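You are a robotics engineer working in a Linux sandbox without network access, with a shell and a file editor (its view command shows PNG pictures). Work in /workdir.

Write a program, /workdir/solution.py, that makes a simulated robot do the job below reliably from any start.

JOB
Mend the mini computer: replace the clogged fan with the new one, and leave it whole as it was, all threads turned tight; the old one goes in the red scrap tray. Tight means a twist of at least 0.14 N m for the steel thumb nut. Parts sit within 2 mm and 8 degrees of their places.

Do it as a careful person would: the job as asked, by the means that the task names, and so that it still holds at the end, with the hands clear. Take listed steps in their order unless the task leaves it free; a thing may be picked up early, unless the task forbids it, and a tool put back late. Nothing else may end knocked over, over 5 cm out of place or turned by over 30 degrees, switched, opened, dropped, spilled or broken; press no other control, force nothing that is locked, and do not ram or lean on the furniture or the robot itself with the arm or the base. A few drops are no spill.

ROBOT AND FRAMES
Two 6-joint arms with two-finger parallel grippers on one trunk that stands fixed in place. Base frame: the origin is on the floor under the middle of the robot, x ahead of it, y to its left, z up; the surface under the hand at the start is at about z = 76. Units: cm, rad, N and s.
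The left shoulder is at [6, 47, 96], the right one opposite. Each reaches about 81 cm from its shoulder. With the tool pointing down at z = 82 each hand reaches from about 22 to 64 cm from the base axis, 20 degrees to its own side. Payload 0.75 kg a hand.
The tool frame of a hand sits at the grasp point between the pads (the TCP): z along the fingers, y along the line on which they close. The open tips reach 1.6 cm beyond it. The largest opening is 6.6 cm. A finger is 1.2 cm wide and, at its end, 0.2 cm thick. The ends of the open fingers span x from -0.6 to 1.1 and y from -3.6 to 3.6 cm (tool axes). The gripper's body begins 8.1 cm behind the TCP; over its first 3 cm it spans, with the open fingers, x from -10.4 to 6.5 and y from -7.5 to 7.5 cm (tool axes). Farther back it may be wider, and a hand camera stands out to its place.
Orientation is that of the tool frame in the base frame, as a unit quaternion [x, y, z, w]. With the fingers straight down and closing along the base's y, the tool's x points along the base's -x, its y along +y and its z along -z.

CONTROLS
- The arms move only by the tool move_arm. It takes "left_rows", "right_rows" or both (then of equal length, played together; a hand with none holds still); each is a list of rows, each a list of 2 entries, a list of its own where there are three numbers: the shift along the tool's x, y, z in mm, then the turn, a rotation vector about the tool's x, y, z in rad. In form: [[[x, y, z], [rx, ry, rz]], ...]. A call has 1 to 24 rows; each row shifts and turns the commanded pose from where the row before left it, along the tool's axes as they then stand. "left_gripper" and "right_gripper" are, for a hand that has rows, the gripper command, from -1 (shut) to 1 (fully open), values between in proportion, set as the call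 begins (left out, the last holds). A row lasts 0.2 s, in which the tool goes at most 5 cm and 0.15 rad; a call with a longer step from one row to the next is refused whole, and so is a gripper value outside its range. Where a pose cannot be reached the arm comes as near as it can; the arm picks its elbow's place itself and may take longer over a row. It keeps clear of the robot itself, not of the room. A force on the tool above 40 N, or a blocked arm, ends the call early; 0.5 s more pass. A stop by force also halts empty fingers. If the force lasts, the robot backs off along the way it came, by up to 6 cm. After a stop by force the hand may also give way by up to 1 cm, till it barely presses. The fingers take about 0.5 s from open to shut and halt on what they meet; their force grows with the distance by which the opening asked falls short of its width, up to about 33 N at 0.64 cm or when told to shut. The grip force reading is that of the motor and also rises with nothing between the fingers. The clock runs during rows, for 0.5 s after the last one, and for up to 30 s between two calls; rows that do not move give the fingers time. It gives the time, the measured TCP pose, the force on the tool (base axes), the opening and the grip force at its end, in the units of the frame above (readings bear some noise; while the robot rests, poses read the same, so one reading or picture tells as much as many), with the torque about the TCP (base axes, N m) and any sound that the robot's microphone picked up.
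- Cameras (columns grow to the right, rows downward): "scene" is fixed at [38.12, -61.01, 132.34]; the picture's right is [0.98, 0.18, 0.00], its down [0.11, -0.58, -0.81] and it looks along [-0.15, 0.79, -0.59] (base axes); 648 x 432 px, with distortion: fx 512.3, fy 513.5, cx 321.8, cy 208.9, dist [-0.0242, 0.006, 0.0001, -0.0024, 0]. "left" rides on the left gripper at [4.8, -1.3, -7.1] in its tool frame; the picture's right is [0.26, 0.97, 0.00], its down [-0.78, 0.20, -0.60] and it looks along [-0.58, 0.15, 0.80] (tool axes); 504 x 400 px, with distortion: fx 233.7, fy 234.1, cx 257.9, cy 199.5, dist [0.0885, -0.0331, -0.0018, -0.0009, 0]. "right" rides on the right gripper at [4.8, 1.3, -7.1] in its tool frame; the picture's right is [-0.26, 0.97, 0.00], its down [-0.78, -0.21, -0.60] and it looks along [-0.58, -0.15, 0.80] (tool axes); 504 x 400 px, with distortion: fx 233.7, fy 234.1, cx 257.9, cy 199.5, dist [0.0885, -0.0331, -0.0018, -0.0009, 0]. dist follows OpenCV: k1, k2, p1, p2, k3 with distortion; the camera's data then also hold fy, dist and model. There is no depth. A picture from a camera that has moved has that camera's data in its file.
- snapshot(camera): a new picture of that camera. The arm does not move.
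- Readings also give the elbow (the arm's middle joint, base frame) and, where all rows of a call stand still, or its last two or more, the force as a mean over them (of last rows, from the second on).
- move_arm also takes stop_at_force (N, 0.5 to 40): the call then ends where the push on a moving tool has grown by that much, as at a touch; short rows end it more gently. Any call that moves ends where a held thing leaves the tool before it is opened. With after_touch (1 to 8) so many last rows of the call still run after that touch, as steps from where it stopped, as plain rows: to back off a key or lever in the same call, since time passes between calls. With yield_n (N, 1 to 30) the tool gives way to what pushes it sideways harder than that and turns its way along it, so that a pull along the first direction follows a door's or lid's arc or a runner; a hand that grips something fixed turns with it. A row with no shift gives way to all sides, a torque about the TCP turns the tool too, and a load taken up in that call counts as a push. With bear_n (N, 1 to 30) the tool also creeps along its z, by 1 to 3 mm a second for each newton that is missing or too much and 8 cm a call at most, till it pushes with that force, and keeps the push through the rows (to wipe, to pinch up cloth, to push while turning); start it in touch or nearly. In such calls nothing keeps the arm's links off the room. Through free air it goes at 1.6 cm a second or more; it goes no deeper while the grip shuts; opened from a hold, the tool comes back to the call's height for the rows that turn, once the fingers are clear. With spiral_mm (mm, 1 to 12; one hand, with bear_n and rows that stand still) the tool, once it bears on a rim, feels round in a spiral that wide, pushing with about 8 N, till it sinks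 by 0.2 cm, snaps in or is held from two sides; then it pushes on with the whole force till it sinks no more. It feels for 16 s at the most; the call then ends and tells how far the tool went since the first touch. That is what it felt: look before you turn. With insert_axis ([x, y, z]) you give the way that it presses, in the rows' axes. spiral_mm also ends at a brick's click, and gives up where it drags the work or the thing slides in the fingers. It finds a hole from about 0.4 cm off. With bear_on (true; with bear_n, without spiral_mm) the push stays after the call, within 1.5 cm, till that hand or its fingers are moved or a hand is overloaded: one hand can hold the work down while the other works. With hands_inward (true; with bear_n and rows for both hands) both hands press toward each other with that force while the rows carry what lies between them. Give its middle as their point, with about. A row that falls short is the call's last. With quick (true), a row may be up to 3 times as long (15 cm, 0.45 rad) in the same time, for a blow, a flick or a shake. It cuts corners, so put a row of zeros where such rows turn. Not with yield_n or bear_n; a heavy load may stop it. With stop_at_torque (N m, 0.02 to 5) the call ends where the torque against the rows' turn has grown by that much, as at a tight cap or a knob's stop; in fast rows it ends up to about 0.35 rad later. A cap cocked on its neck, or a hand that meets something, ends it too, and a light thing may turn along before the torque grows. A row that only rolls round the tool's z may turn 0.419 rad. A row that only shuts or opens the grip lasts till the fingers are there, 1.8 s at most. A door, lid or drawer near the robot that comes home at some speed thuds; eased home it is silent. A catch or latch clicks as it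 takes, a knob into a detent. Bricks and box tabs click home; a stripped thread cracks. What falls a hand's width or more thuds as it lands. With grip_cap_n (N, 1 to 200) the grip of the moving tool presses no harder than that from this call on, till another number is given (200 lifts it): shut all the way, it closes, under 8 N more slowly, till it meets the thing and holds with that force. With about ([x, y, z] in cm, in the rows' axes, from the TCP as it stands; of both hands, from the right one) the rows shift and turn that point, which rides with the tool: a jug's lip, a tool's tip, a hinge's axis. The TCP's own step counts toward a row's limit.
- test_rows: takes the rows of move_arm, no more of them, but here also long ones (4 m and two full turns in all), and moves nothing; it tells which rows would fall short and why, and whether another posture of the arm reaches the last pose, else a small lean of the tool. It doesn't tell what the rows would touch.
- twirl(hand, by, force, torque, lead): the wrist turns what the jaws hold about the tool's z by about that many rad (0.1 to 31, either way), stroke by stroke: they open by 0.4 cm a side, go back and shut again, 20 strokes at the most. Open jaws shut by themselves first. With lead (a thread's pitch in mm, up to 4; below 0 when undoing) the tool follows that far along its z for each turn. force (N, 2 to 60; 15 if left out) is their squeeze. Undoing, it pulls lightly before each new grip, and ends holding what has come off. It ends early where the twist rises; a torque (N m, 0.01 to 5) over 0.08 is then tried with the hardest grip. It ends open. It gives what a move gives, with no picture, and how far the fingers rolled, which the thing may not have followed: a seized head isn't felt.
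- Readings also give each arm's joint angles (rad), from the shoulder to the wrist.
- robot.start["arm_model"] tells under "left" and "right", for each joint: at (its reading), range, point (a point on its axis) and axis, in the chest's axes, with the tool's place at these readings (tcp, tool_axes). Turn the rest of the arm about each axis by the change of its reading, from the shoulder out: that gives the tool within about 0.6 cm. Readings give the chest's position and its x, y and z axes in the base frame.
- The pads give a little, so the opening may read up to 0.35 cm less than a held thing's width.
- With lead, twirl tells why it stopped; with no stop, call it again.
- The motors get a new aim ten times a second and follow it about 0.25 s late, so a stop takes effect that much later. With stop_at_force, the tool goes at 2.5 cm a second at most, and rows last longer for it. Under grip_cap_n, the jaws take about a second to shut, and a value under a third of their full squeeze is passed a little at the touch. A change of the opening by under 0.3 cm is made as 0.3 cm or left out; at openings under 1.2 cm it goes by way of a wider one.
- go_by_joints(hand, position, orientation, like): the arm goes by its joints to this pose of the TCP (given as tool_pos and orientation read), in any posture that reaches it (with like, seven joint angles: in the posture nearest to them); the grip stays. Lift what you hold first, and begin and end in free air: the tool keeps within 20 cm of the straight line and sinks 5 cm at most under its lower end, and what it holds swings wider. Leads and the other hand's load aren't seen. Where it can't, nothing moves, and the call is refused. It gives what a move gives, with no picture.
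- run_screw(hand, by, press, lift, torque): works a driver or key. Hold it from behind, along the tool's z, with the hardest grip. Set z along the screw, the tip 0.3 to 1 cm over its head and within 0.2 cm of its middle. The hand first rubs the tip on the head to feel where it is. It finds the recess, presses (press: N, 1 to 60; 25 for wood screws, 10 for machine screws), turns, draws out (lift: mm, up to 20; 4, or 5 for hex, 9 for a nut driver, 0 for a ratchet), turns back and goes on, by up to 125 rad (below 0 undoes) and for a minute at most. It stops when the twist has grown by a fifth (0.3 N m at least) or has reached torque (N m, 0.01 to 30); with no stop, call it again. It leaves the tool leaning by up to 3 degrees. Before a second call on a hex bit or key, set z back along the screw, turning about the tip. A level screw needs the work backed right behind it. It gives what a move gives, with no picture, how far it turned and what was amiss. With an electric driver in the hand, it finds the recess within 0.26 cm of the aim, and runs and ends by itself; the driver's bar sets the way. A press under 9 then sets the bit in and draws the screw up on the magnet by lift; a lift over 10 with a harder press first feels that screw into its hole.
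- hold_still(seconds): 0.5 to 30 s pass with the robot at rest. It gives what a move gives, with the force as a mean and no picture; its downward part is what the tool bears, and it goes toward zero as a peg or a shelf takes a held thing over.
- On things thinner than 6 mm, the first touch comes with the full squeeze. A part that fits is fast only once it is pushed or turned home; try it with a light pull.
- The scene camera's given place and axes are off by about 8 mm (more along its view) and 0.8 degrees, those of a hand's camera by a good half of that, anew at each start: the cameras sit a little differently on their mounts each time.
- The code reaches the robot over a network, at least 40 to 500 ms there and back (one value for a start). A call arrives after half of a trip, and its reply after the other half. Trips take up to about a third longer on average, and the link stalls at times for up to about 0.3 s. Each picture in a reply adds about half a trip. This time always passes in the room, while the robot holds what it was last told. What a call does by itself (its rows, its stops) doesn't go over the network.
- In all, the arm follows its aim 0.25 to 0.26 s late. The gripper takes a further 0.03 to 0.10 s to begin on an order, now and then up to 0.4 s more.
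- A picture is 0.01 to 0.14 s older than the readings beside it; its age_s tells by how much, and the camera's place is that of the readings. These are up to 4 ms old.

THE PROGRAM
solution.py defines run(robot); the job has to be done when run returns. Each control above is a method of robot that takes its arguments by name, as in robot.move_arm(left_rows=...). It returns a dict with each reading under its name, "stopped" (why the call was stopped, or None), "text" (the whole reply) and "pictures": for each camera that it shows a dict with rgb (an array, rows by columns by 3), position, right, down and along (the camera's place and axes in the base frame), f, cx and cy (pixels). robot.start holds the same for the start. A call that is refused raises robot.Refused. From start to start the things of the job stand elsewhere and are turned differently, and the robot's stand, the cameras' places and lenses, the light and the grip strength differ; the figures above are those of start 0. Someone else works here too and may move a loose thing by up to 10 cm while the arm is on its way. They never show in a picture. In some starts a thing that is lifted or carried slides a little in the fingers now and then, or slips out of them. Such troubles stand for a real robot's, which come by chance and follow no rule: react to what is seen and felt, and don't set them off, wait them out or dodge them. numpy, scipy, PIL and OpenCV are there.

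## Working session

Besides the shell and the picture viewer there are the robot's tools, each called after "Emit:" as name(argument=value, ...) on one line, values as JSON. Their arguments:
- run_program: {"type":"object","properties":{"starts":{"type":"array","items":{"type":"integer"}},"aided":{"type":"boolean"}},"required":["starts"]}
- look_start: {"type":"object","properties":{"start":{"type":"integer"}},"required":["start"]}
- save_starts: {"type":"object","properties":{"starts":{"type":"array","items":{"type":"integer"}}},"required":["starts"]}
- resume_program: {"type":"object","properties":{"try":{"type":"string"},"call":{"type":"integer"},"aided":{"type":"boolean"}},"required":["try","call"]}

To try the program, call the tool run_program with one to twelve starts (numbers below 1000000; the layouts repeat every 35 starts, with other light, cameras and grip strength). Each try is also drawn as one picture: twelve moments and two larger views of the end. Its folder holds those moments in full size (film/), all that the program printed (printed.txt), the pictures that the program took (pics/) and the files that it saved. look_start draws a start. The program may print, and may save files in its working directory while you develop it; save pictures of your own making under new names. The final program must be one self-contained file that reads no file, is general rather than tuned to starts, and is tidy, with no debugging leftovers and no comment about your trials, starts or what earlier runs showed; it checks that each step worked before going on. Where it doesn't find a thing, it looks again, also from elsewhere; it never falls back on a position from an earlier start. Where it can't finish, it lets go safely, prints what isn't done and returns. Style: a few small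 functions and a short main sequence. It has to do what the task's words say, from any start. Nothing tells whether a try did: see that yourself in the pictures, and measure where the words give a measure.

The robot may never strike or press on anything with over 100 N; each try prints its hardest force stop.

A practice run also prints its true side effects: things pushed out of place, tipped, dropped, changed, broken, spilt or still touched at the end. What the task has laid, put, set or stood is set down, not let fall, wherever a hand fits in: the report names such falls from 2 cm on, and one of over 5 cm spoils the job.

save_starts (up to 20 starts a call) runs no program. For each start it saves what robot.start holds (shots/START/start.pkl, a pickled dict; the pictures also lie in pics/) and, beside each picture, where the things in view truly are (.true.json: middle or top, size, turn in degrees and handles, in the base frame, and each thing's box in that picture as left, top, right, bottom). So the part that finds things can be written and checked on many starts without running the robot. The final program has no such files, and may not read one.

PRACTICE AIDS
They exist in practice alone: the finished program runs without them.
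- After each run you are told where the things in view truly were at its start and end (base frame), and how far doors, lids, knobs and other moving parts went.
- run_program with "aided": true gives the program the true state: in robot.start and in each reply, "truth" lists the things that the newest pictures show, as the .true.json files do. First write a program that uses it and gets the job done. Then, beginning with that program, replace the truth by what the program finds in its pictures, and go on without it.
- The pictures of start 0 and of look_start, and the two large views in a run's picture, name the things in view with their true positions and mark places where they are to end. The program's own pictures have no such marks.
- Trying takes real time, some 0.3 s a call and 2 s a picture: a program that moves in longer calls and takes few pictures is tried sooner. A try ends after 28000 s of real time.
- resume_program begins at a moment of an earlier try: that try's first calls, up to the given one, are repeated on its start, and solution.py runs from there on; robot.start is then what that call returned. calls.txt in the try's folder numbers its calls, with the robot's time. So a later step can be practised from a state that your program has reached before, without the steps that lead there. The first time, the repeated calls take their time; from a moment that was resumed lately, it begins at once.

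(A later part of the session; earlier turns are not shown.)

```bash
cd /workdir; mkdir -p dev; cat > dev/summ.py <<'E'
import json,pickle,numpy as np
for s in range(35):
    th={}
    for c in ['scene','left','right']:
        for t in json.load(open(f'shots/{s}/pics/000_{c}.true.json'))['things']:
            if 'centre' in t: th[(t['name'],tuple(t['centre']))]=t
    d=pickle.load(open(f'shots/{s}/start.pkl','rb'))
    print(s,'L',d['left_tool_pos'],'R',d['right_tool_pos'],'cam',d['pictures']['scene']['position'],d['pictures']['scene']['along'])
    for (n,c),t in th.items():
        if any(k in n for k in ['fan','case','nut','tray','lid']):
            print('    ',n,c,t.get('size'),t.get('yaw'),t.get('foot_top_z'))
    print('      other:',[(n,c[:2]) for (n,c) in th if not any(k in n for k in ['fan','case','nut','tray','lid'])])
E
python3 dev/summ.py | cut -c1-420
```

```text
0 L [35.72, 21.85, 106.83] R [34.75, -6.45, 97.34] cam [ 38.12 -61.01 132.34] [-0.1478  0.7913 -0.5932]
     mini computer case (44.2, 10.8, 78.1) [12.2, 5.8, 4.2] -102.0 [76.0, 80.3]
     vented lid (44.2, 10.8, 78.9) [12.2, 5.8, 0.8] -102.0 [78.5, 79.3]
     new fan (34.3, 5.3, 76.5) [4.0, 4.0, 1.0] 152.0 [76.0, 77.0]
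     steel thumb nut (45.2, 15.5, 80.0) [2.1, 2.1, 1.3] -102.0 [79.3, 80.6]
     steel thumb nut (43.2, 6.2, 80.0) [2.1, 2.1, 1.3] -102.0 [79.3, 80.6]
     clogged fan (44.2, 10.8, 77.9) [4.0, 4.0, 1.0] -102.0 [77.4, 78.4]
     red scrap tray (39.0, -14.7, 77.1) [8.5, 10.0, 2.2] -72.0 [76.0, 78.2]
      other: [('empty white reel', (53.5, -9.5)), ('kitchen scale tare button', (62.4, -2.5)), ('mug', (63.0, -17.0)), ('top desk drawer', (48.5, -1.9)), ('soldering iron', (66.1, 34.4)), ('kitchen scale', (71.0, 3.0))]
1 L [33.79, 24.66, 104.25] R [34.26, -8.95, 99.75] cam [ 67.58  25.87 155.37] [-0.4758 -0.3481 -0.8077]
     mini computer case (44.2, 12.5, 78.1) [12.2, 5.8, 4.2] -12.0 [76.0, 80.3]
     vented lid (44.2, 12.5, 78.9) [12.2, 5.8, 0.8] -12.0 [78.5, 79.3]
     new fan (42.9, 2.7, 76.5) [4.0, 4.0, 1.0] -175.0 [76.0, 77.0]
     steel thumb nut (39.5, 13.5, 80.0) [2.1, 2.1, 1.3] -12.0 [79.3, 80.6]
     steel thumb nut (48.9, 11.5, 80.0) [2.1, 2.1, 1.3] -12.0 [79.3, 80.6]
     clogged fan (44.2, 12.5, 77.9) [4.0, 4.0, 1.0] -12.0 [77.4, 78.4]
     red scrap tray (35.0, -19.0, 77.1) [8.5, 10.0, 2.2] -85.0 [76.0, 78.2]
      other: [('empty white reel', (48.5, -14.5)), ('kitchen scale tare button', (57.4, -7.5)), ('mug', (58.0, -22.0)), ('soldering iron', (61.1, 29.4)), ('green practice board', (54.5, 41.5)), ('steel board holder', (54.5, 41.5)), ('soldering iron rest', (61.0, 31.0)), ('kitchen scale', (66.0, -2.0))]
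2 L [38.25, 22.98, 102.17] R [28.65, -4.44, 105.31] cam [ 75.54  -8.9  154.25] [-0.5634  0.1194 -0.8175]
     mini computer case (39.5, 15.7, 78.1) [12.2, 5.8, 4.2] -61.0 [76.0, 80.3]
     vented lid (39.5, 15.7, 78.9) [12.2, 5.8, 0.8] -61.0 [78.5, 79.3]
     new fan (44.5, -1.5, 76.5) [4.0, 4.0, 1.0] -24.0 [76.0, 77.0]
     steel thumb nut (37.2, 19.9, 80.0) [2.1, 2.1, 1.3] -61.0 [79.3, 80.6]
     steel thumb nut (41.9, 11.5, 80.0) [2.1, 2.1, 1.3] -61.0 [79.3, 80.6]
     clogged fan (39.5, 15.7, 77.9) [4.0, 4.0, 1.0] -61.0 [77.4, 78.4]
     red scrap tray (41.7, -17.9, 77.1) [8.5, 10.0, 2.2] -78.0 [76.0, 78.2]
      other: [('soldering iron', (66.1, 34.5)), ('empty white reel', (53.5, -9.5)), ('soldering iron rest', (66.0, 36.0)), ('green practice board', (59.5, 46.5)), ('steel board holder', (59.5, 46.5)), ('kitchen scale tare button', (62.4, -2.5)), ('mug', (63.0, -17.0))]
3 L [29.96, 18.86, 110.01] R [34.23, -9.17, 103.6] cam [-22.79  39.11 126.71] [ 0.6931 -0.5476 -0.4687]
     mini computer case (42.7, 7.8, 78.1) [12.2, 5.8, 4.2] -86.0 [76.0, 80.3]
     vented lid (42.7, 7.8, 78.9) [12.2, 5.8, 0.8] -86.0 [78.5, 79.3]
     new fan (29.6, 9.8, 76.5) [4.0, 4.0, 1.0] -67.0 [76.0, 77.0]
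     steel thumb nut (42.4, 12.6, 80.0) [2.1, 2.1, 1.3] -86.0 [79.3, 80.6]
     steel thumb nut (43.0, 3.0, 80.0) [2.1, 2.1, 1.3] -86.0 [79.3, 80.6]
     red scrap tray (33.8, -6.8, 77.1) [8.5, 10.0, 2.2] -109.0 [76.0, 78.2]
     lid (72.0, -13.0, 97.0) [3.2, 3.2, 1.3] -70.0 [96.3, 97.6]
      other: [('empty white reel', (48.5, -4.5)), ('mug', (58.0, -12.0)), ('kitchen scale tare button', (57.4, 2.5)), ('water bottle', (72.0, -13.0)), ('top desk drawer', (43.5, 3.1)), ('kitchen scale', (66.0, 8.0))]
4 L [37.15, 29.04, 103.02] R [35.12, -4.47, 97.33] cam [-26.93  44.52 129.94] [ 0.7164 -0.5434 -0.4377]
     mini computer case (40.5, 13.7, 78.1) [12.2, 5.8, 4.2] -92.0 [76.0, 80.3]
     vented lid (40.5, 13.7, 78.9) [12.2, 5.8, 0.8] -92.0 [78.5, 79.3]
     new fan (32.5, 1.0, 76.5) [4.0, 4.0, 1.0] 70.0 [76.0, 77.0]
     steel thumb nut (40.7, 18.5, 80.0) [2.1, 2.1, 1.3] -92.0 [79.3, 80.6]
     steel thumb nut (40.4, 8.9, 80.0) [2.1, 2.1, 1.3] -92.0 [79.3, 80.6]
     red scrap tray (35.1, -15.8, 77.1) [8.5, 10.0, 2.2] -61.0 [76.0, 78.2]
     lid (72.0, -23.0, 97.0) [3.2, 3.2, 1.3] -70.0 [96.3, 97.6]
      other: [('empty white reel', (48.5, -14.5)), ('kitchen scale tare button', (57.4, -7.5)), ('soldering iron', (61.1, 29.5)), ('green practice board', (54.5, 41.5)), ('mug', (58.0, -22.0)), ('steel board holder', (54.5, 41.5)), ('soldering iron rest', (61.0, 31.0)), ('kitchen scale', (66.0, -2.0))]
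5 L [32.36, 14.49, 104.39] R [39.3, -14.28, 97.39] cam [ 72.32  11.23 149.55] [-0.5973 -0.2153 -0.7726]
     mini computer case (36.5, 3.7, 78.1) [12.2, 5.8, 4.2] -152.0 [76.0, 80.3]
     vented lid (36.5, 3.7, 78.9) [12.2, 5.8, 0.8] -152.0 [78.5, 79.3]
     new fan (45.1, -9.9, 76.5) [4.0, 4.0, 1.0] 38.0 [76.0, 77.0]
     steel thumb nut (40.7, 6.0, 80.0) [2.1, 2.1, 1.3] -152.0 [79.3, 80.6]
     steel thumb nut (32.2, 1.5, 80.0) [2.1, 2.1, 1.3] -152.0 [79.3, 80.6]
     clogged fan (36.5, 3.7, 77.9) [4.0, 4.0, 1.0] -152.0 [77.4, 78.4]
     red scrap tray (32.6, -9.5, 77.1) [8.5, 10.0, 2.2] 100.0 [76.0, 78.2]
      other: [('empty white reel', (48.5, -24.5)), ('kitchen scale tare button', (57.4, -17.5)), ('mug', (58.0, -32.0)), ('kitchen scale', (66.0, -12.0)), ('soldering iron', (61.1, 19.4)), ('green practice board', (54.5, 31.5)), ('steel board holder', (54.5, 31.5)), ('water bottle', (72.0, -33.0))]
6 L [34.05, 9.82, 103.65] R [31.11, -16.88, 108.27] cam [ 86.67 -11.13 136.83] [-0.7507  0.0855 -0.655 ]
     mini computer case (46.0, 2.4, 78.1) [12.2, 5.8, 4.2] -107.0 [76.0, 80.3]
     vented lid (46.0, 2.4, 78.9) [12.2, 5.8, 0.8] -107.0 [78.5, 79.3]
     new fan (37.5, -8.3, 76.5) [4.0, 4.0, 1.0] 103.0 [76.0, 77.0]
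     steel thumb nut (47.4, 7.0, 80.0) [2.1, 2.1, 1.3] -107.0 [79.3, 80.6]
     steel thumb nut (44.6, -2.2, 80.0) [2.1, 2.1, 1.3] -107.0 [79.3, 80.6]
     clogged fan (46.0, 2.4, 77.9) [4.0, 4.0, 1.0] -107.0 [77.4, 78.4]
     red scrap tray (36.1, -20.5, 77.1) [8.5, 10.0, 2.2] 12.0 [76.0, 78.2]
      other: [('empty white reel', (48.5, -24.5)), ('soldering iron', (61.1, 19.4)), ('soldering iron rest', (61.0, 21.0)), ('green practice board', (54.5, 31.5)), ('kitchen scale tare button', (57.4, -17.5)), ('steel board holder', (54.5, 31.5)), ('mug', (58.0, -32.0))]
7 L [27.58, 9.0, 107.48] R [37.27, -18.96, 101.81] cam [ 79.82   8.56 149.34] [-0.596  -0.1645 -0.786 ]
     mini computer case (37.9, -5.2, 78.1) [12.2, 5.8, 4.2] -82.0 [76.0, 80.3]
     vented lid (37.9, -5.2, 78.9) [12.2, 5.8, 0.8] -82.0 [78.5, 79.3]
     new fan (49.6, 12.5, 76.5) [4.0, 4.0, 1.0] -59.0 [76.0, 77.0]
     steel thumb nut (37.2, -0.5, 80.0) [2.1, 2.1, 1.3] -82.0 [79.3, 80.6]
     steel thumb nut (38.5, -10.0, 80.0) [2.1, 2.1, 1.3] -82.0 [79.3, 80.6]
     clogged fan (37.9, -5.2, 77.9) [4.0, 4.0, 1.0] -82.0 [77.4, 78.4]
     red scrap tray (52.5, -3.3, 77.1) [8.5, 10.0, 2.2] -163.0 [76.0, 78.2]
      other: [('empty white reel', (53.5, -19.5)), ('mug', (63.0, -27.0)), ('kitchen scale tare button', (62.4, -12.5)), ('top desk drawer', (48.5, -11.9)), ('kitchen scale', (71.0, -7.0)), ('water bottle', (77.0, -28.0))]
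8 L [33.37, 11.93, 102.27] R [38.28, -16.74, 97.46] cam [ 94.58   4.45 135.85] [-0.7833 -0.1564 -0.6016]
     mini computer case (43.1, 5.6, 78.1) [12.2, 5.8, 4.2] -116.0 [76.0, 80.3]
     vented lid (43.1, 5.6, 78.9) [12.2, 5.8, 0.8] -116.0 [78.5, 79.3]
     new fan (46.4, -7.4, 76.5) [4.0, 4.0, 1.0] 131.0 [76.0, 77.0]
     steel thumb nut (45.3, 9.9, 80.0) [2.1, 2.1, 1.3] -116.0 [79.3, 80.6]
     steel thumb nut (41.0, 1.3, 80.0) [2.1, 2.1, 1.3] -116.0 [79.3, 80.6]
     clogged fan (43.1, 5.6, 77.9) [4.0, 4.0, 1.0] -116.0 [77.4, 78.4]
     red scrap tray (46.9, -21.7, 77.1) [8.5, 10.0, 2.2] -82.0 [76.0, 78.2]
      other: [('empty white reel', (58.5, -14.5)), ('mug', (68.0, -22.0)), ('kitchen scale tare button', (67.4, -7.5)), ('top desk drawer', (53.5, -6.9))]
9 L [41.68, 37.13, 103.02] R [34.91, -5.94, 101.38] cam [-10.64  36.25 152.96] [ 0.5761 -0.3729 -0.7274]
     mini computer case (43.4, 16.3, 78.1) [12.2, 5.8, 4.2] -22.0 [76.0, 80.3]
     vented lid (43.4, 16.3, 78.9) [12.2, 5.8, 0.8] -22.0 [78.5, 79.3]
     new fan (35.3, -0.2, 76.5) [4.0, 4.0, 1.0] 135.0 [76.0, 77.0]
     steel thumb nut (38.9, 18.1, 80.0) [2.1, 2.1, 1.3] -22.0 [79.3, 80.6]
     steel thumb nut (47.8, 14.5, 80.0) [2.1, 2.1, 1.3] -22.0 [79.3, 80.6]
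     clogged fan (43.4, 16.3, 77.9) [4.0, 4.0, 1.0] -22.0 [77.4, 78.4]
     red scrap tray (37.7, -10.2, 77.1) [8.5, 10.0, 2.2] -86.0 [76.0, 78.2]
     lid (72.0, -13.0, 97.0) [3.2, 3.2, 1.3] -70.0 [96.3, 97.6]
      other: [('empty white reel', (48.5, -4.5)), ('soldering iron', (61.1, 39.5)), ('green practice board', (54.5, 51.5)), ('steel board holder', (54.5, 51.5)), ('soldering iron rest', (61.0, 41.0)), ('mug', (58.0, -12.0)), ('kitchen scale tare button', (57.4, 2.5))]
10 L [30.4, 18.26, 109.42] R [26.97, -10.65, 107.22] cam [ 71.06  47.48 136.86] [-0.4975 -0.6102 -0.6166]
     mini computer case (35.5, 6.9, 78.1) [12.2, 5.8, 4.2] -57.0 [76.0, 80.3]
     vented lid (35.5, 6.9, 78.9) [12.2, 5.8, 0.8] -57.0 [78.5, 79.3]
     new fan (39.0, -11.1, 76.5) [4.0, 4.0, 1.0] 87.0 [76.0, 77.0]
     steel thumb nut (32.9, 10.9, 80.0) [2.1, 2.1, 1.3] -57.0 [79.3, 80.6]
     steel thumb nut (38.1, 2.8, 80.0) [2.1, 2.1, 1.3] -57.0 [79.3, 80.6]
     clogged fan (35.5, 6.9, 77.9) [4.0, 4.0, 1.0] -57.0 [77.4, 78.4]
     red scrap tray (52.0, 6.1, 77.1) [8.5, 10.0, 2.2] -76.0 [76.0, 78.2]
      other: [('empty white reel', (53.5, -9.5))]
11 L [37.44, 18.71, 101.21] R [34.65, -6.98, 97.27] cam [ 80.6   15.81 141.47] [-0.6824 -0.2542 -0.6853]
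     mini computer case (40.9, 7.1, 78.1) [12.2, 5.8, 4.2] -105.0 [76.0, 80.3]
     vented lid (40.9, 7.1, 78.9) [12.2, 5.8, 0.8] -105.0 [78.5, 79.3]
     new fan (30.5, 7.4, 76.5) [4.0, 4.0, 1.0] 158.0 [76.0, 77.0]
     steel thumb nut (42.1, 11.7, 80.0) [2.1, 2.1, 1.3] -105.0 [79.3, 80.6]
     steel thumb nut (39.7, 2.4, 80.0) [2.1, 2.1, 1.3] -105.0 [79.3, 80.6]
     clogged fan (40.9, 7.1, 77.9) [4.0, 4.0, 1.0] -105.0 [77.4, 78.4]
     red scrap tray (38.2, -12.2, 77.1) [8.5, 10.0, 2.2] -83.0 [76.0, 78.2]
      other: [('empty white reel', (48.5, -4.5)), ('mug', (58.0, -12.0)), ('kitchen scale tare button', (57.4, 2.5)), ('soldering iron', (61.1, 39.5)), ('kitchen scale', (66.0, 8.0)), ('water bottle', (72.0, -13.0)), ('soldering iron rest', (61.0, 41.0)), ('soldering iron lead', (72.3, 26.6))]
12 L [39.51, 31.51, 105.08] R [34.21, -8.96, 97.44] cam [ 80.01  47.71 141.45] [-0.574  -0.486  -0.6591]
     mini computer case (51.3, 16.6, 78.1) [12.2, 5.8, 4.2] -119.0 [76.0, 80.3]
     vented lid (51.3, 16.6, 78.9) [12.2, 5.8, 0.8] -119.0 [78.5, 79.3]
     new fan (39.0, 3.9, 76.5) [4.0, 4.0, 1.0] -173.0 [76.0, 77.0]
     steel thumb nut (53.7, 20.8, 80.0) [2.1, 2.1, 1.3] -119.0 [79.3, 80.6]
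     steel thumb nut (49.0, 12.4, 80.0) [2.1, 2.1, 1.3] -119.0 [79.3, 80.6]
     red scrap tray (42.0, -5.2, 77.1) [8.5, 10.0, 2.2] 99.0 [76.0, 78.2]
      other: [('empty white reel', (53.5, 0.5)), ('mug', (63.0, -7.0)), ('soldering iron', (66.1, 44.4)), ('kitchen scale tare button', (62.4, 7.5)), ('soldering iron rest', (66.0, 46.0)), ('top desk drawer', (48.5, 8.1))]
13 L [44.22, 28.16, 101.79] R [34.4, -8.05, 97.28] cam [ 94.04   6.59 134.31] [-0.8209 -0.0178 -0.5708]
     mini computer case (40.0, 13.0, 78.1) [12.2, 5.8, 4.2] -133.0 [76.0, 80.3]
     vented lid (40.0, 13.0, 78.9) [12.2, 5.8, 0.8] -133.0 [78.5, 79.3]
     new fan (34.6, 0.7, 76.5) [4.0, 4.0, 1.0] -165.0 [76.0, 77.0]
     steel thumb nut (43.3, 16.5, 80.0) [2.1, 2.1, 1.3] -133.0 [79.3, 80.6]
     steel thumb nut (36.7, 9.5, 80.0) [2.1, 2.1, 1.3] -133.0 [79.3, 80.6]
     clogged fan (40.0, 13.0, 77.9) [4.0, 4.0, 1.0] -133.0 [77.4, 78.4]
     red scrap tray (37.1, -18.7, 77.1) [8.5, 10.0, 2.2] -85.0 [76.0, 78.2]
      other: [('empty white reel', (53.5, -9.5)), ('soldering iron', (66.1, 34.5)), ('soldering iron rest', (66.0, 36.0)), ('green practice board', (59.5, 46.5)), ('kitchen scale tare button', (62.4, -2.5)), ('mug', (63.0, -17.0)), ('steel board holder', (59.5, 46.5)), ('soldering iron lead', (77.3, 21.6))]
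14 L [31.77, 15.74, 108.88] R [37.6, -18.38, 101.45] cam [ -1.8   30.46 148.4 ] [ 0.4227 -0.5037 -0.7534]
     mini computer case (43.2, -1.2, 78.1) [12.2, 5.8, 4.2] -80.0 [76.0, 80.3]
     vented lid (43.2, -1.2, 78.9) [12.2, 5.8, 0.8] -80.0 [78.5, 79.3]
     new fan (38.2, 12.3, 76.5) [4.0, 4.0, 1.0] 32.0 [76.0, 77.0]
     steel thumb nut (42.4, 3.5, 80.0) [2.1, 2.1, 1.3] -80.0 [79.3, 80.6]
     steel thumb nut (44.1, -6.0, 80.0) [2.1, 2.1, 1.3] -80.0 [79.3, 80.6]
     red scrap tray (35.0, -15.5, 77.1) [8.5, 10.0, 2.2] 169.0 [76.0, 78.2]
     lid (72.0, -23.0, 97.0) [3.2, 3.2, 1.3] -70.0 [96.3, 97.6]
      other: [('empty white reel', (48.5, -14.5)), ('mug', (58.0, -22.0)), ('kitchen scale tare button', (57.4, -7.5)), ('water bottle', (72.0, -23.0)), ('kitchen scale', (66.0, -2.0)), ('top desk drawer', (43.5, -6.9)), ('soldering iron', (61.1, 29.4))]
15 L [26.33, 12.26, 108.54] R [26.21, -12.4, 107.06] cam [ 74.67 -19.96 145.1 ] [-0.6019  0.2601 -0.7551]
     mini computer case (35.2, 5.2, 78.1) [12.2, 5.8, 4.2] -151.0 [76.0, 80.3]
     vented lid (35.2, 5.2, 78.9) [12.2, 5.8, 0.8] -151.0 [78.5, 79.3]
     new fan (48.5, -1.9, 76.5) [4.0, 4.0, 1.0] -12.0 [76.0, 77.0]
     steel thumb nut (39.4, 7.5, 80.0) [2.1, 2.1, 1.3] -151.0 [79.3, 80.6]
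     steel thumb nut (31.0, 2.9, 80.0) [2.1, 2.1, 1.3] -151.0 [79.3, 80.6]
     clogged fan (35.2, 5.2, 77.9) [4.0, 4.0, 1.0] -151.0 [77.4, 78.4]
     red scrap tray (36.0, -14.5, 77.1) [8.5, 10.0, 2.2] 91.0 [76.0, 78.2]
      other: [('empty white reel', (48.5, -14.5)), ('kitchen scale tare button', (57.4, -7.5)), ('mug', (58.0, -22.0))]
16 L [32.57, 14.02, 102.07] R [33.08, -12.72, 99.92] cam [ 87.65 -19.35 131.89] [-0.7816  0.2244 -0.582 ]
     mini computer case (42.5, 8.8, 78.1) [12.2, 5.8, 4.2] -50.0 [76.0, 80.3]
     vented lid (42.5, 8.8, 78.9) [12.2, 5.8, 0.8] -50.0 [78.5, 79.3]
     new fan (31.6, -2.9, 76.5) [4.0, 4.0, 1.0] 167.0 [76.0, 77.0]
     steel thumb nut (39.4, 12.5, 80.0) [2.1, 2.1, 1.3] -50.0 [79.3, 80.6]
     steel thumb nut (45.6, 5.1, 80.0) [2.1, 2.1, 1.3] -50.0 [79.3, 80.6]
     clogged fan (42.5, 8.8, 77.9) [4.0, 4.0, 1.0] -50.0 [77.4, 78.4]
     red scrap tray (34.7, -18.7, 77.1) [8.5, 10.0, 2.2] -74.0 [76.0, 78.2]
      other: [('empty white reel', (48.5, -14.5)), ('kitchen scale tare button', (57.4, -7.5)), ('mug', (58.0, -22.0)), ('soldering iron', (61.1, 29.4)), ('top desk drawer', (43.5, -6.9)), ('soldering iron rest', (61.0, 31.0)), ('kitchen scale', (66.0, -2.0)), ('steel board holder', (54.5, 41.5))]
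17 L [44.21, 39.43, 104.26] R [35.2, -3.4, 97.22] cam [ 64.86  51.9  151.04] [-0.4039 -0.5457 -0.7342]
     mini computer case (45.6, 13.9, 78.1) [12.2, 5.8, 4.2] -73.0 [76.0, 80.3]
     vented lid (45.6, 13.9, 78.9) [12.2, 5.8, 0.8] -73.0 [78.5, 79.3]
     new fan (36.3, 16.7, 76.5) [4.0, 4.0, 1.0] 145.0 [76.0, 77.0]
     steel thumb nut (44.2, 18.5, 80.0) [2.1, 2.1, 1.3] -73.0 [79.3, 80.6]
     steel thumb nut (46.9, 9.3, 80.0) [2.1, 2.1, 1.3] -73.0 [79.3, 80.6]
< truncated 70 characters >8.2]
     lid (72.0, -13.0, 97.0) [3.2, 3.2, 1.3] -70.0 [96.3, 97.6]
      other: [('empty white reel', (48.5, -4.5)), ('soldering iron', (61.1, 39.5)), ('mug', (58.0, -12.0)), ('kitchen scale tare button', (57.4, 2.5)), ('green practice board', (54.5, 51.5)), ('steel board holder', (54.5, 51.5)), ('soldering iron rest', (61.0, 41.0)), ('kitchen scale', (66.0, 8.0))]
18 L [30.63, 17.86, 108.17] R [34.1, -9.51, 100.9] cam [ 81.49  -0.8  140.1 ] [-0.6989  0.0848 -0.7102]
     mini computer case (44.4, 10.7, 78.1) [12.2, 5.8, 4.2] -96.0 [76.0, 80.3]
     vented lid (44.4, 10.7, 78.9) [12.2, 5.8, 0.8] -96.0 [78.5, 79.3]
     new fan (35.2, 12.0, 76.5) [4.0, 4.0, 1.0] -145.0 [76.0, 77.0]
     steel thumb nut (44.9, 15.5, 80.0) [2.1, 2.1, 1.3] -96.0 [79.3, 80.6]
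     steel thumb nut (43.9, 6.0, 80.0) [2.1, 2.1, 1.3] -96.0 [79.3, 80.6]
     clogged fan (44.4, 10.7, 77.9) [4.0, 4.0, 1.0] -96.0 [77.4, 78.4]
     red scrap tray (38.1, -6.5, 77.1) [8.5, 10.0, 2.2] 166.0 [76.0, 78.2]
     lid (77.0, -13.0, 97.0) [3.2, 3.2, 1.3] -70.0 [96.3, 97.6]
      other: [('empty white reel', (53.5, -4.5)), ('mug', (63.0, -12.0)), ('kitchen scale tare button', (62.4, 2.5)), ('top desk drawer', (48.5, 3.1))]
19 L [31.39, 16.49, 109.83] R [33.94, -9.92, 97.46] cam [ 76.11   7.4  148.17] [-0.6163 -0.1191 -0.7784]
     mini computer case (40.1, 11.5, 78.1) [12.2, 5.8, 4.2] -144.0 [76.0, 80.3]
     vented lid (40.1, 11.5, 78.9) [12.2, 5.8, 0.8] -144.0 [78.5, 79.3]
     new fan (33.3, -6.8, 76.5) [4.0, 4.0, 1.0] 161.0 [76.0, 77.0]
     steel thumb nut (44.0, 14.3, 80.0) [2.1, 2.1, 1.3] -144.0 [79.3, 80.6]
     steel thumb nut (36.2, 8.7, 80.0) [2.1, 2.1, 1.3] -144.0 [79.3, 80.6]
     clogged fan (40.1, 11.5, 77.9) [4.0, 4.0, 1.0] -144.0 [77.4, 78.4]
     red scrap tray (37.6, -18.3, 77.1) [8.5, 10.0, 2.2] -4.0 [76.0, 78.2]
      other: [('empty white reel', (48.5, -14.5)), ('kitchen scale tare button', (57.4, -7.5)), ('mug', (58.0, -22.0)), ('kitchen scale', (66.0, -2.0)), ('water bottle', (72.0, -23.0)), ('soldering iron', (61.1, 29.5))]
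20 L [35.02, 22.88, 107.13] R [33.99, -9.92, 101.86] cam [ 61.31  36.84 151.02] [-0.4088 -0.471  -0.7817]
     mini computer case (46.3, 12.1, 78.1) [12.2, 5.8, 4.2] -72.0 [76.0, 80.3]
     vented lid (46.3, 12.1, 78.9) [12.2, 5.8, 0.8] -72.0 [78.5, 79.3]
     new fan (31.7, 1.3, 76.5) [4.0, 4.0, 1.0] 99.0 [76.0, 77.0]
     steel thumb nut (44.8, 16.7, 80.0) [2.1, 2.1, 1.3] -72.0 [79.3, 80.6]
     steel thumb nut (47.8, 7.6, 80.0) [2.1, 2.1, 1.3] -72.0 [79.3, 80.6]
     clogged fan (46.3, 12.1, 77.9) [4.0, 4.0, 1.0] -72.0 [77.4, 78.4]
     red scrap tray (34.6, -12.7, 77.1) [8.5, 10.0, 2.2] -75.0 [76.0, 78.2]
     lid (72.0, -13.0, 97.0) [3.2, 3.2, 1.3] -70.0 [96.3, 97.6]
      other: [('empty white reel', (48.5, -4.5)), ('mug', (58.0, -12.0)), ('kitchen scale tare button', (57.4, 2.5)), ('soldering iron', (61.1, 39.5)), ('water bottle', (72.0, -13.0)), ('soldering iron rest', (61.0, 41.0)), ('kitchen scale', (66.0, 8.0))]
21 L [27.03, 10.63, 107.2] R [36.9, -19.71, 99.86] cam [ 63.41 -51.88 135.01] [-0.4272  0.6884 -0.5862]
     mini computer case (34.1, 0.9, 78.1) [12.2, 5.8, 4.2] -78.0 [76.0, 80.3]
     vented lid (34.1, 0.9, 78.9) [12.2, 5.8, 0.8] -78.0 [78.5, 79.3]
     new fan (34.3, -10.3, 76.5) [4.0, 4.0, 1.0] 111.0 [76.0, 77.0]
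     steel thumb nut (33.2, 5.6, 80.0) [2.1, 2.1, 1.3] -78.0 [79.3, 80.6]
     steel thumb nut (35.1, -3.8, 80.0) [2.1, 2.1, 1.3] -78.0 [79.3, 80.6]
     lid (72.0, -23.0, 97.0) [3.2, 3.2, 1.3] -70.0 [96.3, 97.6]
     red scrap tray (47.0, 6.7, 77.1) [8.5, 10.0, 2.2] 34.0 [76.0, 78.2]
      other: [('empty white reel', (48.5, -14.5)), ('mug', (58.0, -22.0)), ('kitchen scale tare button', (57.4, -7.5)), ('water bottle', (72.0, -23.0)), ('top desk drawer', (43.5, -6.9)), ('kitchen scale', (66.0, -2.0))]
22 L [34.52, 23.63, 105.6] R [28.0, -7.58, 106.16] cam [ 74.33  26.89 143.97] [-0.5974 -0.3354 -0.7285]
     mini computer case (34.2, 7.7, 78.1) [12.2, 5.8, 4.2] -93.0 [76.0, 80.3]
     vented lid (34.2, 7.7, 78.9) [12.2, 5.8, 0.8] -93.0 [78.5, 79.3]
     new fan (46.0, 8.0, 76.5) [4.0, 4.0, 1.0] 74.0 [76.0, 77.0]
     steel thumb nut (34.5, 12.5, 80.0) [2.1, 2.1, 1.3] -93.0 [79.3, 80.6]
     steel thumb nut (34.0, 2.9, 80.0) [2.1, 2.1, 1.3] -93.0 [79.3, 80.6]
     red scrap tray (37.4, -7.1, 77.1) [8.5, 10.0, 2.2] -91.0 [76.0, 78.2]
     lid (72.0, -13.0, 97.0) [3.2, 3.2, 1.3] -70.0 [96.3, 97.6]
      other: [('empty white reel', (48.5, -4.5)), ('soldering iron', (61.1, 39.4)), ('mug', (58.0, -12.0)), ('kitchen scale tare button', (57.4, 2.5)), ('soldering iron rest', (61.0, 41.0))]
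23 L [32.27, 14.62, 105.6] R [32.7, -13.7, 104.59] cam [ 81.71  12.96 142.14] [-0.6874 -0.1636 -0.7076]
     mini computer case (34.5, -2.3, 78.1) [12.2, 5.8, 4.2] -103.0 [76.0, 80.3]
     vented lid (34.5, -2.3, 78.9) [12.2, 5.8, 0.8] -103.0 [78.5, 79.3]
     new fan (37.9, 11.5, 76.5) [4.0, 4.0, 1.0] -145.0 [76.0, 77.0]
     steel thumb nut (35.6, 2.4, 80.0) [2.1, 2.1, 1.3] -103.0 [79.3, 80.6]
     steel thumb nut (33.4, -7.0, 80.0) [2.1, 2.1, 1.3] -103.0 [79.3, 80.6]
     red scrap tray (47.0, -0.3, 77.1) [8.5, 10.0, 2.2] 161.0 [76.0, 78.2]
     lid (72.0, -23.0, 97.0) [3.2, 3.2, 1.3] -70.0 [96.3, 97.6]
      other: [('empty white reel', (48.5, -14.5)), ('mug', (58.0, -22.0)), ('kitchen scale tare button', (57.4, -7.5)), ('soldering iron', (61.1, 29.4)), ('soldering iron rest', (61.0, 31.0)), ('kitchen scale', (66.0, -2.0))]
24 L [33.14, 12.53, 102.54] R [33.26, -12.13, 102.42] cam [ 72.78 -12.56 147.48] [-0.5811  0.1802 -0.7936]
     mini computer case (35.5, 5.6, 78.1) [12.2, 5.8, 4.2] -97.0 [76.0, 80.3]
     vented lid (35.5, 5.6, 78.9) [12.2, 5.8, 0.8] -97.0 [78.5, 79.3]
     new fan (46.8, -6.8, 76.5) [4.0, 4.0, 1.0] 77.0 [76.0, 77.0]
     steel thumb nut (36.1, 10.4, 80.0) [2.1, 2.1, 1.3] -97.0 [79.3, 80.6]
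     steel thumb nut (35.0, 0.8, 80.0) [2.1, 2.1, 1.3] -97.0 [79.3, 80.6]
     clogged fan (35.5, 5.6, 77.9) [4.0, 4.0, 1.0] -97.0 [77.4, 78.4]
     red scrap tray (35.5, -12.3, 77.1) [8.5, 10.0, 2.2] -25.0 [76.0, 78.2]
      other: [('empty white reel', (48.5, -24.5)), ('kitchen scale tare button', (57.4, -17.5)), ('soldering iron', (61.1, 19.5)), ('green practice board', (54.5, 31.5)), ('steel board holder', (54.5, 31.5)), ('soldering iron rest', (61.0, 21.0)), ('mug', (58.0, -32.0)), ('kitchen scale', (66.0, -12.0))]
25 L [30.42, 18.29, 110.33] R [33.75, -10.63, 100.59] cam [ 66.45  15.   150.14] [-0.5187 -0.2157 -0.8273]
     mini computer case (43.7, 9.7, 78.1) [12.2, 5.8, 4.2] -57.0 [76.0, 80.3]
     vented lid (43.7, 9.7, 78.9) [12.2, 5.8, 0.8] -57.0 [78.5, 79.3]
     new fan (41.6, -5.8, 76.5) [4.0, 4.0, 1.0] -96.0 [76.0, 77.0]
     steel thumb nut (41.1, 13.7, 80.0) [2.1, 2.1, 1.3] -57.0 [79.3, 80.6]
     steel thumb nut (46.2, 5.7, 80.0) [2.1, 2.1, 1.3] -57.0 [79.3, 80.6]
     clogged fan (43.7, 9.7, 77.9) [4.0, 4.0, 1.0] -57.0 [77.4, 78.4]
     red scrap tray (30.5, 6.9, 77.1) [8.5, 10.0, 2.2] 101.0 [76.0, 78.2]
      other: [('empty white reel', (48.5, -4.5)), ('mug', (58.0, -12.0)), ('kitchen scale tare button', (57.4, 2.5)), ('water bottle', (72.0, -13.0)), ('top desk drawer', (43.5, 3.1)), ('kitchen scale', (66.0, 8.0))]
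26 L [35.1, 26.95, 101.39] R [27.64, -8.78, 109.34] cam [ 86.75  11.04 141.5 ] [-0.7456 -0.105  -0.6581]
     mini computer case (37.8, 13.3, 78.1) [12.2, 5.8, 4.2] -123.0 [76.0, 80.3]
     vented lid (37.8, 13.3, 78.9) [12.2, 5.8, 0.8] -123.0 [78.5, 79.3]
     new fan (42.4, -5.5, 76.5) [4.0, 4.0, 1.0] 20.0 [76.0, 77.0]
     steel thumb nut (40.5, 17.3, 80.0) [2.1, 2.1, 1.3] -123.0 [79.3, 80.6]
     steel thumb nut (35.2, 9.3, 80.0) [2.1, 2.1, 1.3] -123.0 [79.3, 80.6]
     clogged fan (37.8, 13.3, 77.9) [4.0, 4.0, 1.0] -123.0 [77.4, 78.4]
     red scrap tray (35.5, -19.5, 77.1) [8.5, 10.0, 2.2] -98.0 [76.0, 78.2]
      other: [('soldering iron', (61.1, 29.4)), ('green practice board', (54.5, 41.5)), ('steel board holder', (54.5, 41.5)), ('soldering iron rest', (61.0, 31.0)), ('empty white reel', (48.5, -14.5)), ('kitchen scale tare button', (57.4, -7.5)), ('white battery charger', (67.0, 46.5)), ('mug', (58.0, -22.0))]
27 L [37.91, 17.53, 97.41] R [34.8, -6.6, 102.54] cam [ 83.81  31.99 133.73] [-0.6442 -0.4599 -0.6111]
     mini computer case (44.1, 12.0, 78.1) [12.2, 5.8, 4.2] -108.0 [76.0, 80.3]
     vented lid (44.1, 12.0, 78.9) [12.2, 5.8, 0.8] -108.0 [78.5, 79.3]
     new fan (42.8, -5.2, 76.5) [4.0, 4.0, 1.0] 134.0 [76.0, 77.0]
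     steel thumb nut (45.6, 16.5, 80.0) [2.1, 2.1, 1.3] -108.0 [79.3, 80.6]
     steel thumb nut (42.6, 7.4, 80.0) [2.1, 2.1, 1.3] -108.0 [79.3, 80.6]
     clogged fan (44.1, 12.0, 77.9) [4.0, 4.0, 1.0] -108.0 [77.4, 78.4]
     red scrap tray (41.7, -16.8, 77.1) [8.5, 10.0, 2.2] -8.0 [76.0, 78.2]
      other: [('empty white reel', (53.5, -9.5)), ('soldering iron', (66.1, 34.4)), ('kitchen scale tare button', (62.4, -2.5)), ('mug', (63.0, -17.0)), ('soldering iron rest', (66.0, 36.0)), ('green practice board', (59.5, 46.5)), ('steel board holder', (59.5, 46.5)), ('kitchen scale', (71.0, 3.0))]
28 L [34.25, 9.02, 97.38] R [36.04, -21.21, 103.92] cam [ 82.54 -38.1  137.58] [-0.638   0.3945 -0.6613]
     mini computer case (43.7, -5.9, 78.1) [12.2, 5.8, 4.2] -140.0 [76.0, 80.3]
     vented lid (43.7, -5.9, 78.9) [12.2, 5.8, 0.8] -140.0 [78.5, 79.3]
     new fan (50.0, -17.2, 76.5) [4.0, 4.0, 1.0] 158.0 [76.0, 77.0]
     steel thumb nut (47.4, -2.9, 80.0) [2.1, 2.1, 1.3] -140.0 [79.3, 80.6]
     steel thumb nut (40.0, -9.0, 80.0) [2.1, 2.1, 1.3] -140.0 [79.3, 80.6]
     clogged fan (43.7, -5.9, 77.9) [4.0, 4.0, 1.0] -140.0 [77.4, 78.4]
     red scrap tray (30.6, -17.1, 77.1) [8.5, 10.0, 2.2] -162.0 [76.0, 78.2]
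      other: [('empty white reel', (38.2, -30.4)), ('kitchen scale tare button', (49.4, -31.7)), ('mug', (39.6, -42.4)), ('kitchen scale', (59.4, -33.9)), ('water bottle', (48.8, -53.0)), ('top desk drawer', (40.0, -21.5))]
29 L [36.16, 21.03, 105.21] R [38.44, -16.51, 97.46] cam [ 75.97  -1.94 152.1 ] [-0.569   0.0628 -0.8199]
     mini computer case (43.6, 8.3, 78.1) [12.2, 5.8, 4.2] -80.0 [76.0, 80.3]
     vented lid (43.6, 8.3, 78.9) [12.2, 5.8, 0.8] -80.0 [78.5, 79.3]
     new fan (41.7, -2.7, 76.5) [4.0, 4.0, 1.0] -22.0 [76.0, 77.0]
     steel thumb nut (42.7, 13.1, 80.0) [2.1, 2.1, 1.3] -80.0 [79.3, 80.6]
     steel thumb nut (44.4, 3.6, 80.0) [2.1, 2.1, 1.3] -80.0 [79.3, 80.6]
     clogged fan (43.6, 8.3, 77.9) [4.0, 4.0, 1.0] -80.0 [77.4, 78.4]
     red scrap tray (43.0, -12.5, 77.1) [8.5, 10.0, 2.2] -96.0 [76.0, 78.2]
      other: [('empty white reel', (58.5, -4.5)), ('mug', (68.0, -12.0)), ('top desk drawer', (53.5, 3.1))]
30 L [30.92, 17.31, 108.45] R [33.68, -10.73, 100.42] cam [ 69.64  -6.87 152.34] [-0.5503  0.1222 -0.826 ]
     mini computer case (40.2, 11.7, 78.1) [12.2, 5.8, 4.2] -148.0 [76.0, 80.3]
     vented lid (40.2, 11.7, 78.9) [12.2, 5.8, 0.8] -148.0 [78.5, 79.3]
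     new fan (41.2, -6.5, 76.5) [4.0, 4.0, 1.0] -61.0 [76.0, 77.0]
     steel thumb nut (44.2, 14.3, 80.0) [2.1, 2.1, 1.3] -148.0 [79.3, 80.6]
     steel thumb nut (36.1, 9.1, 80.0) [2.1, 2.1, 1.3] -148.0 [79.3, 80.6]
     clogged fan (40.2, 11.7, 77.9) [4.0, 4.0, 1.0] -148.0 [77.4, 78.4]
     red scrap tray (31.7, -18.4, 77.1) [8.5, 10.0, 2.2] -87.0 [76.0, 78.2]
      other: [('empty white reel', (48.5, -14.5)), ('kitchen scale tare button', (57.4, -7.5)), ('mug', (58.0, -22.0)), ('kitchen scale', (66.0, -2.0)), ('soldering iron', (61.1, 29.4)), ('water bottle', (72.0, -23.0))]
31 L [36.89, 19.82, 102.82] R [34.13, -9.38, 101.77] cam [ 86.7    0.51 140.97] [-0.7259  0.014  -0.6877]
     mini computer case (44.0, 7.1, 78.1) [12.2, 5.8, 4.2] -63.0 [76.0, 80.3]
     vented lid (44.0, 7.1, 78.9) [12.2, 5.8, 0.8] -63.0 [78.5, 79.3]
     new fan (45.4, -3.9, 76.5) [4.0, 4.0, 1.0] -12.0 [76.0, 77.0]
     steel thumb nut (41.9, 11.4, 80.0) [2.1, 2.1, 1.3] -63.0 [79.3, 80.6]
     steel thumb nut (46.2, 2.9, 80.0) [2.1, 2.1, 1.3] -63.0 [79.3, 80.6]
     clogged fan (44.0, 7.1, 77.9) [4.0, 4.0, 1.0] -63.0 [77.4, 78.4]
     red scrap tray (40.5, -14.6, 77.1) [8.5, 10.0, 2.2] -84.0 [76.0, 78.2]
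     lid (77.0, -18.0, 97.0) [3.2, 3.2, 1.3] -70.0 [96.3, 97.6]
      other: [('empty white reel', (53.5, -9.5)), ('mug', (63.0, -17.0)), ('kitchen scale tare button', (62.4, -2.5)), ('soldering iron', (66.1, 34.4)), ('soldering iron rest', (66.0, 36.0)), ('top desk drawer', (48.5, -1.9)), ('steel board holder', (59.5, 46.5))]
32 L [31.73, 15.75, 108.52] R [33.38, -11.85, 102.51] cam [ 82.25 -25.17 138.57] [-0.6892  0.2835 -0.6668]
     mini computer case (40.3, 7.7, 78.1) [12.2, 5.8, 4.2] -84.0 [76.0, 80.3]
     vented lid (40.3, 7.7, 78.9) [12.2, 5.8, 0.8] -84.0 [78.5, 79.3]
     new fan (37.5, -4.7, 76.5) [4.0, 4.0, 1.0] -163.0 [76.0, 77.0]
     steel thumb nut (39.8, 12.5, 80.0) [2.1, 2.1, 1.3] -84.0 [79.3, 80.6]
     steel thumb nut (40.7, 2.9, 80.0) [2.1, 2.1, 1.3] -84.0 [79.3, 80.6]
     clogged fan (40.3, 7.7, 77.9) [4.0, 4.0, 1.0] -84.0 [77.4, 78.4]
     red scrap tray (36.2, -19.4, 77.1) [8.5, 10.0, 2.2] -126.0 [76.0, 78.2]
     lid (72.0, -23.0, 97.0) [3.2, 3.2, 1.3] -70.0 [96.3, 97.6]
      other: [('empty white reel', (48.5, -14.5)), ('kitchen scale tare button', (57.4, -7.5)), ('mug', (58.0, -22.0)), ('kitchen scale', (66.0, -2.0)), ('soldering iron', (61.1, 29.5)), ('water bottle', (72.0, -23.0))]
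33 L [29.81, 19.21, 108.81] R [28.73, -3.81, 103.8] cam [ 81.96  -1.98 143.59] [-0.6816  0.0566 -0.7295]
     mini computer case (43.5, 10.8, 78.1) [12.2, 5.8, 4.2] -55.0 [76.0, 80.3]
     vented lid (43.5, 10.8, 78.9) [12.2, 5.8, 0.8] -55.0 [78.5, 79.3]
     new fan (29.0, 9.9, 76.5) [4.0, 4.0, 1.0] -89.0 [76.0, 77.0]
     steel thumb nut (40.8, 14.7, 80.0) [2.1, 2.1, 1.3] -55.0 [79.3, 80.6]
     steel thumb nut (46.2, 6.8, 80.0) [2.1, 2.1, 1.3] -55.0 [79.3, 80.6]
     red scrap tray (36.8, -13.3, 77.1) [8.5, 10.0, 2.2] -87.0 [76.0, 78.2]
     lid (72.0, -13.0, 97.0) [3.2, 3.2, 1.3] -70.0 [96.3, 97.6]
      other: [('empty white reel', (48.5, -4.5)), ('mug', (58.0, -12.0)), ('kitchen scale tare button', (57.4, 2.5))]
34 L [35.24, 22.64, 103.72] R [33.81, -10.4, 103.58] cam [ -7.44 -38.32 147.17] [ 0.4751  0.5239 -0.707 ]
     mini computer case (38.9, 6.9, 78.1) [12.2, 5.8, 4.2] -103.0 [76.0, 80.3]
     vented lid (38.9, 6.9, 78.9) [12.2, 5.8, 0.8] -103.0 [78.5, 79.3]
     new fan (28.7, 1.2, 76.5) [4.0, 4.0, 1.0] 109.0 [76.0, 77.0]
     steel thumb nut (40.0, 11.5, 80.0) [2.1, 2.1, 1.3] -103.0 [79.3, 80.6]
     steel thumb nut (37.8, 2.2, 80.0) [2.1, 2.1, 1.3] -103.0 [79.3, 80.6]
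     red scrap tray (35.4, -17.3, 77.1) [8.5, 10.0, 2.2] 82.0 [76.0, 78.2]
     lid (72.0, -23.0, 97.0) [3.2, 3.2, 1.3] -70.0 [96.3, 97.6]
      other: [('empty white reel', (48.5, -14.5)), ('kitchen scale tare button', (57.4, -7.5)), ('soldering iron', (61.1, 29.5)), ('mug', (58.0, -22.0)), ('green practice board', (54.5, 41.5)), ('soldering iron rest', (61.0, 31.0)), ('steel board holder', (54.5, 41.5)), ('kitchen scale', (66.0, -2.0))]
```

```bash
cd /workdir; cat > dev/mont.py <<'E'
import pickle,numpy as np,cv2,sys
def load(s): return pickle.load(open(f'shots/{s}/start.pkl','rb'))
for k in range(3):
    ims=[]
    for s in range(12*k,12*k+12):
        if s<35:
            im=load(s)['pictures']['scene']['rgb'][...,::-1].copy()
        else: im=np.zeros((432,648,3),np.uint8)
        cv2.putText(im,str(s),(5,25),0,0.9,(0,255,255),2)
        ims.append(im)
    M=np.vstack([np.hstack(ims[3*i:3*i+3]) for i in range(4)])
    cv2.imwrite(f'dev/scene{k}.png',M)
E
python3 dev/mont.py
```

```text
(no output)
```

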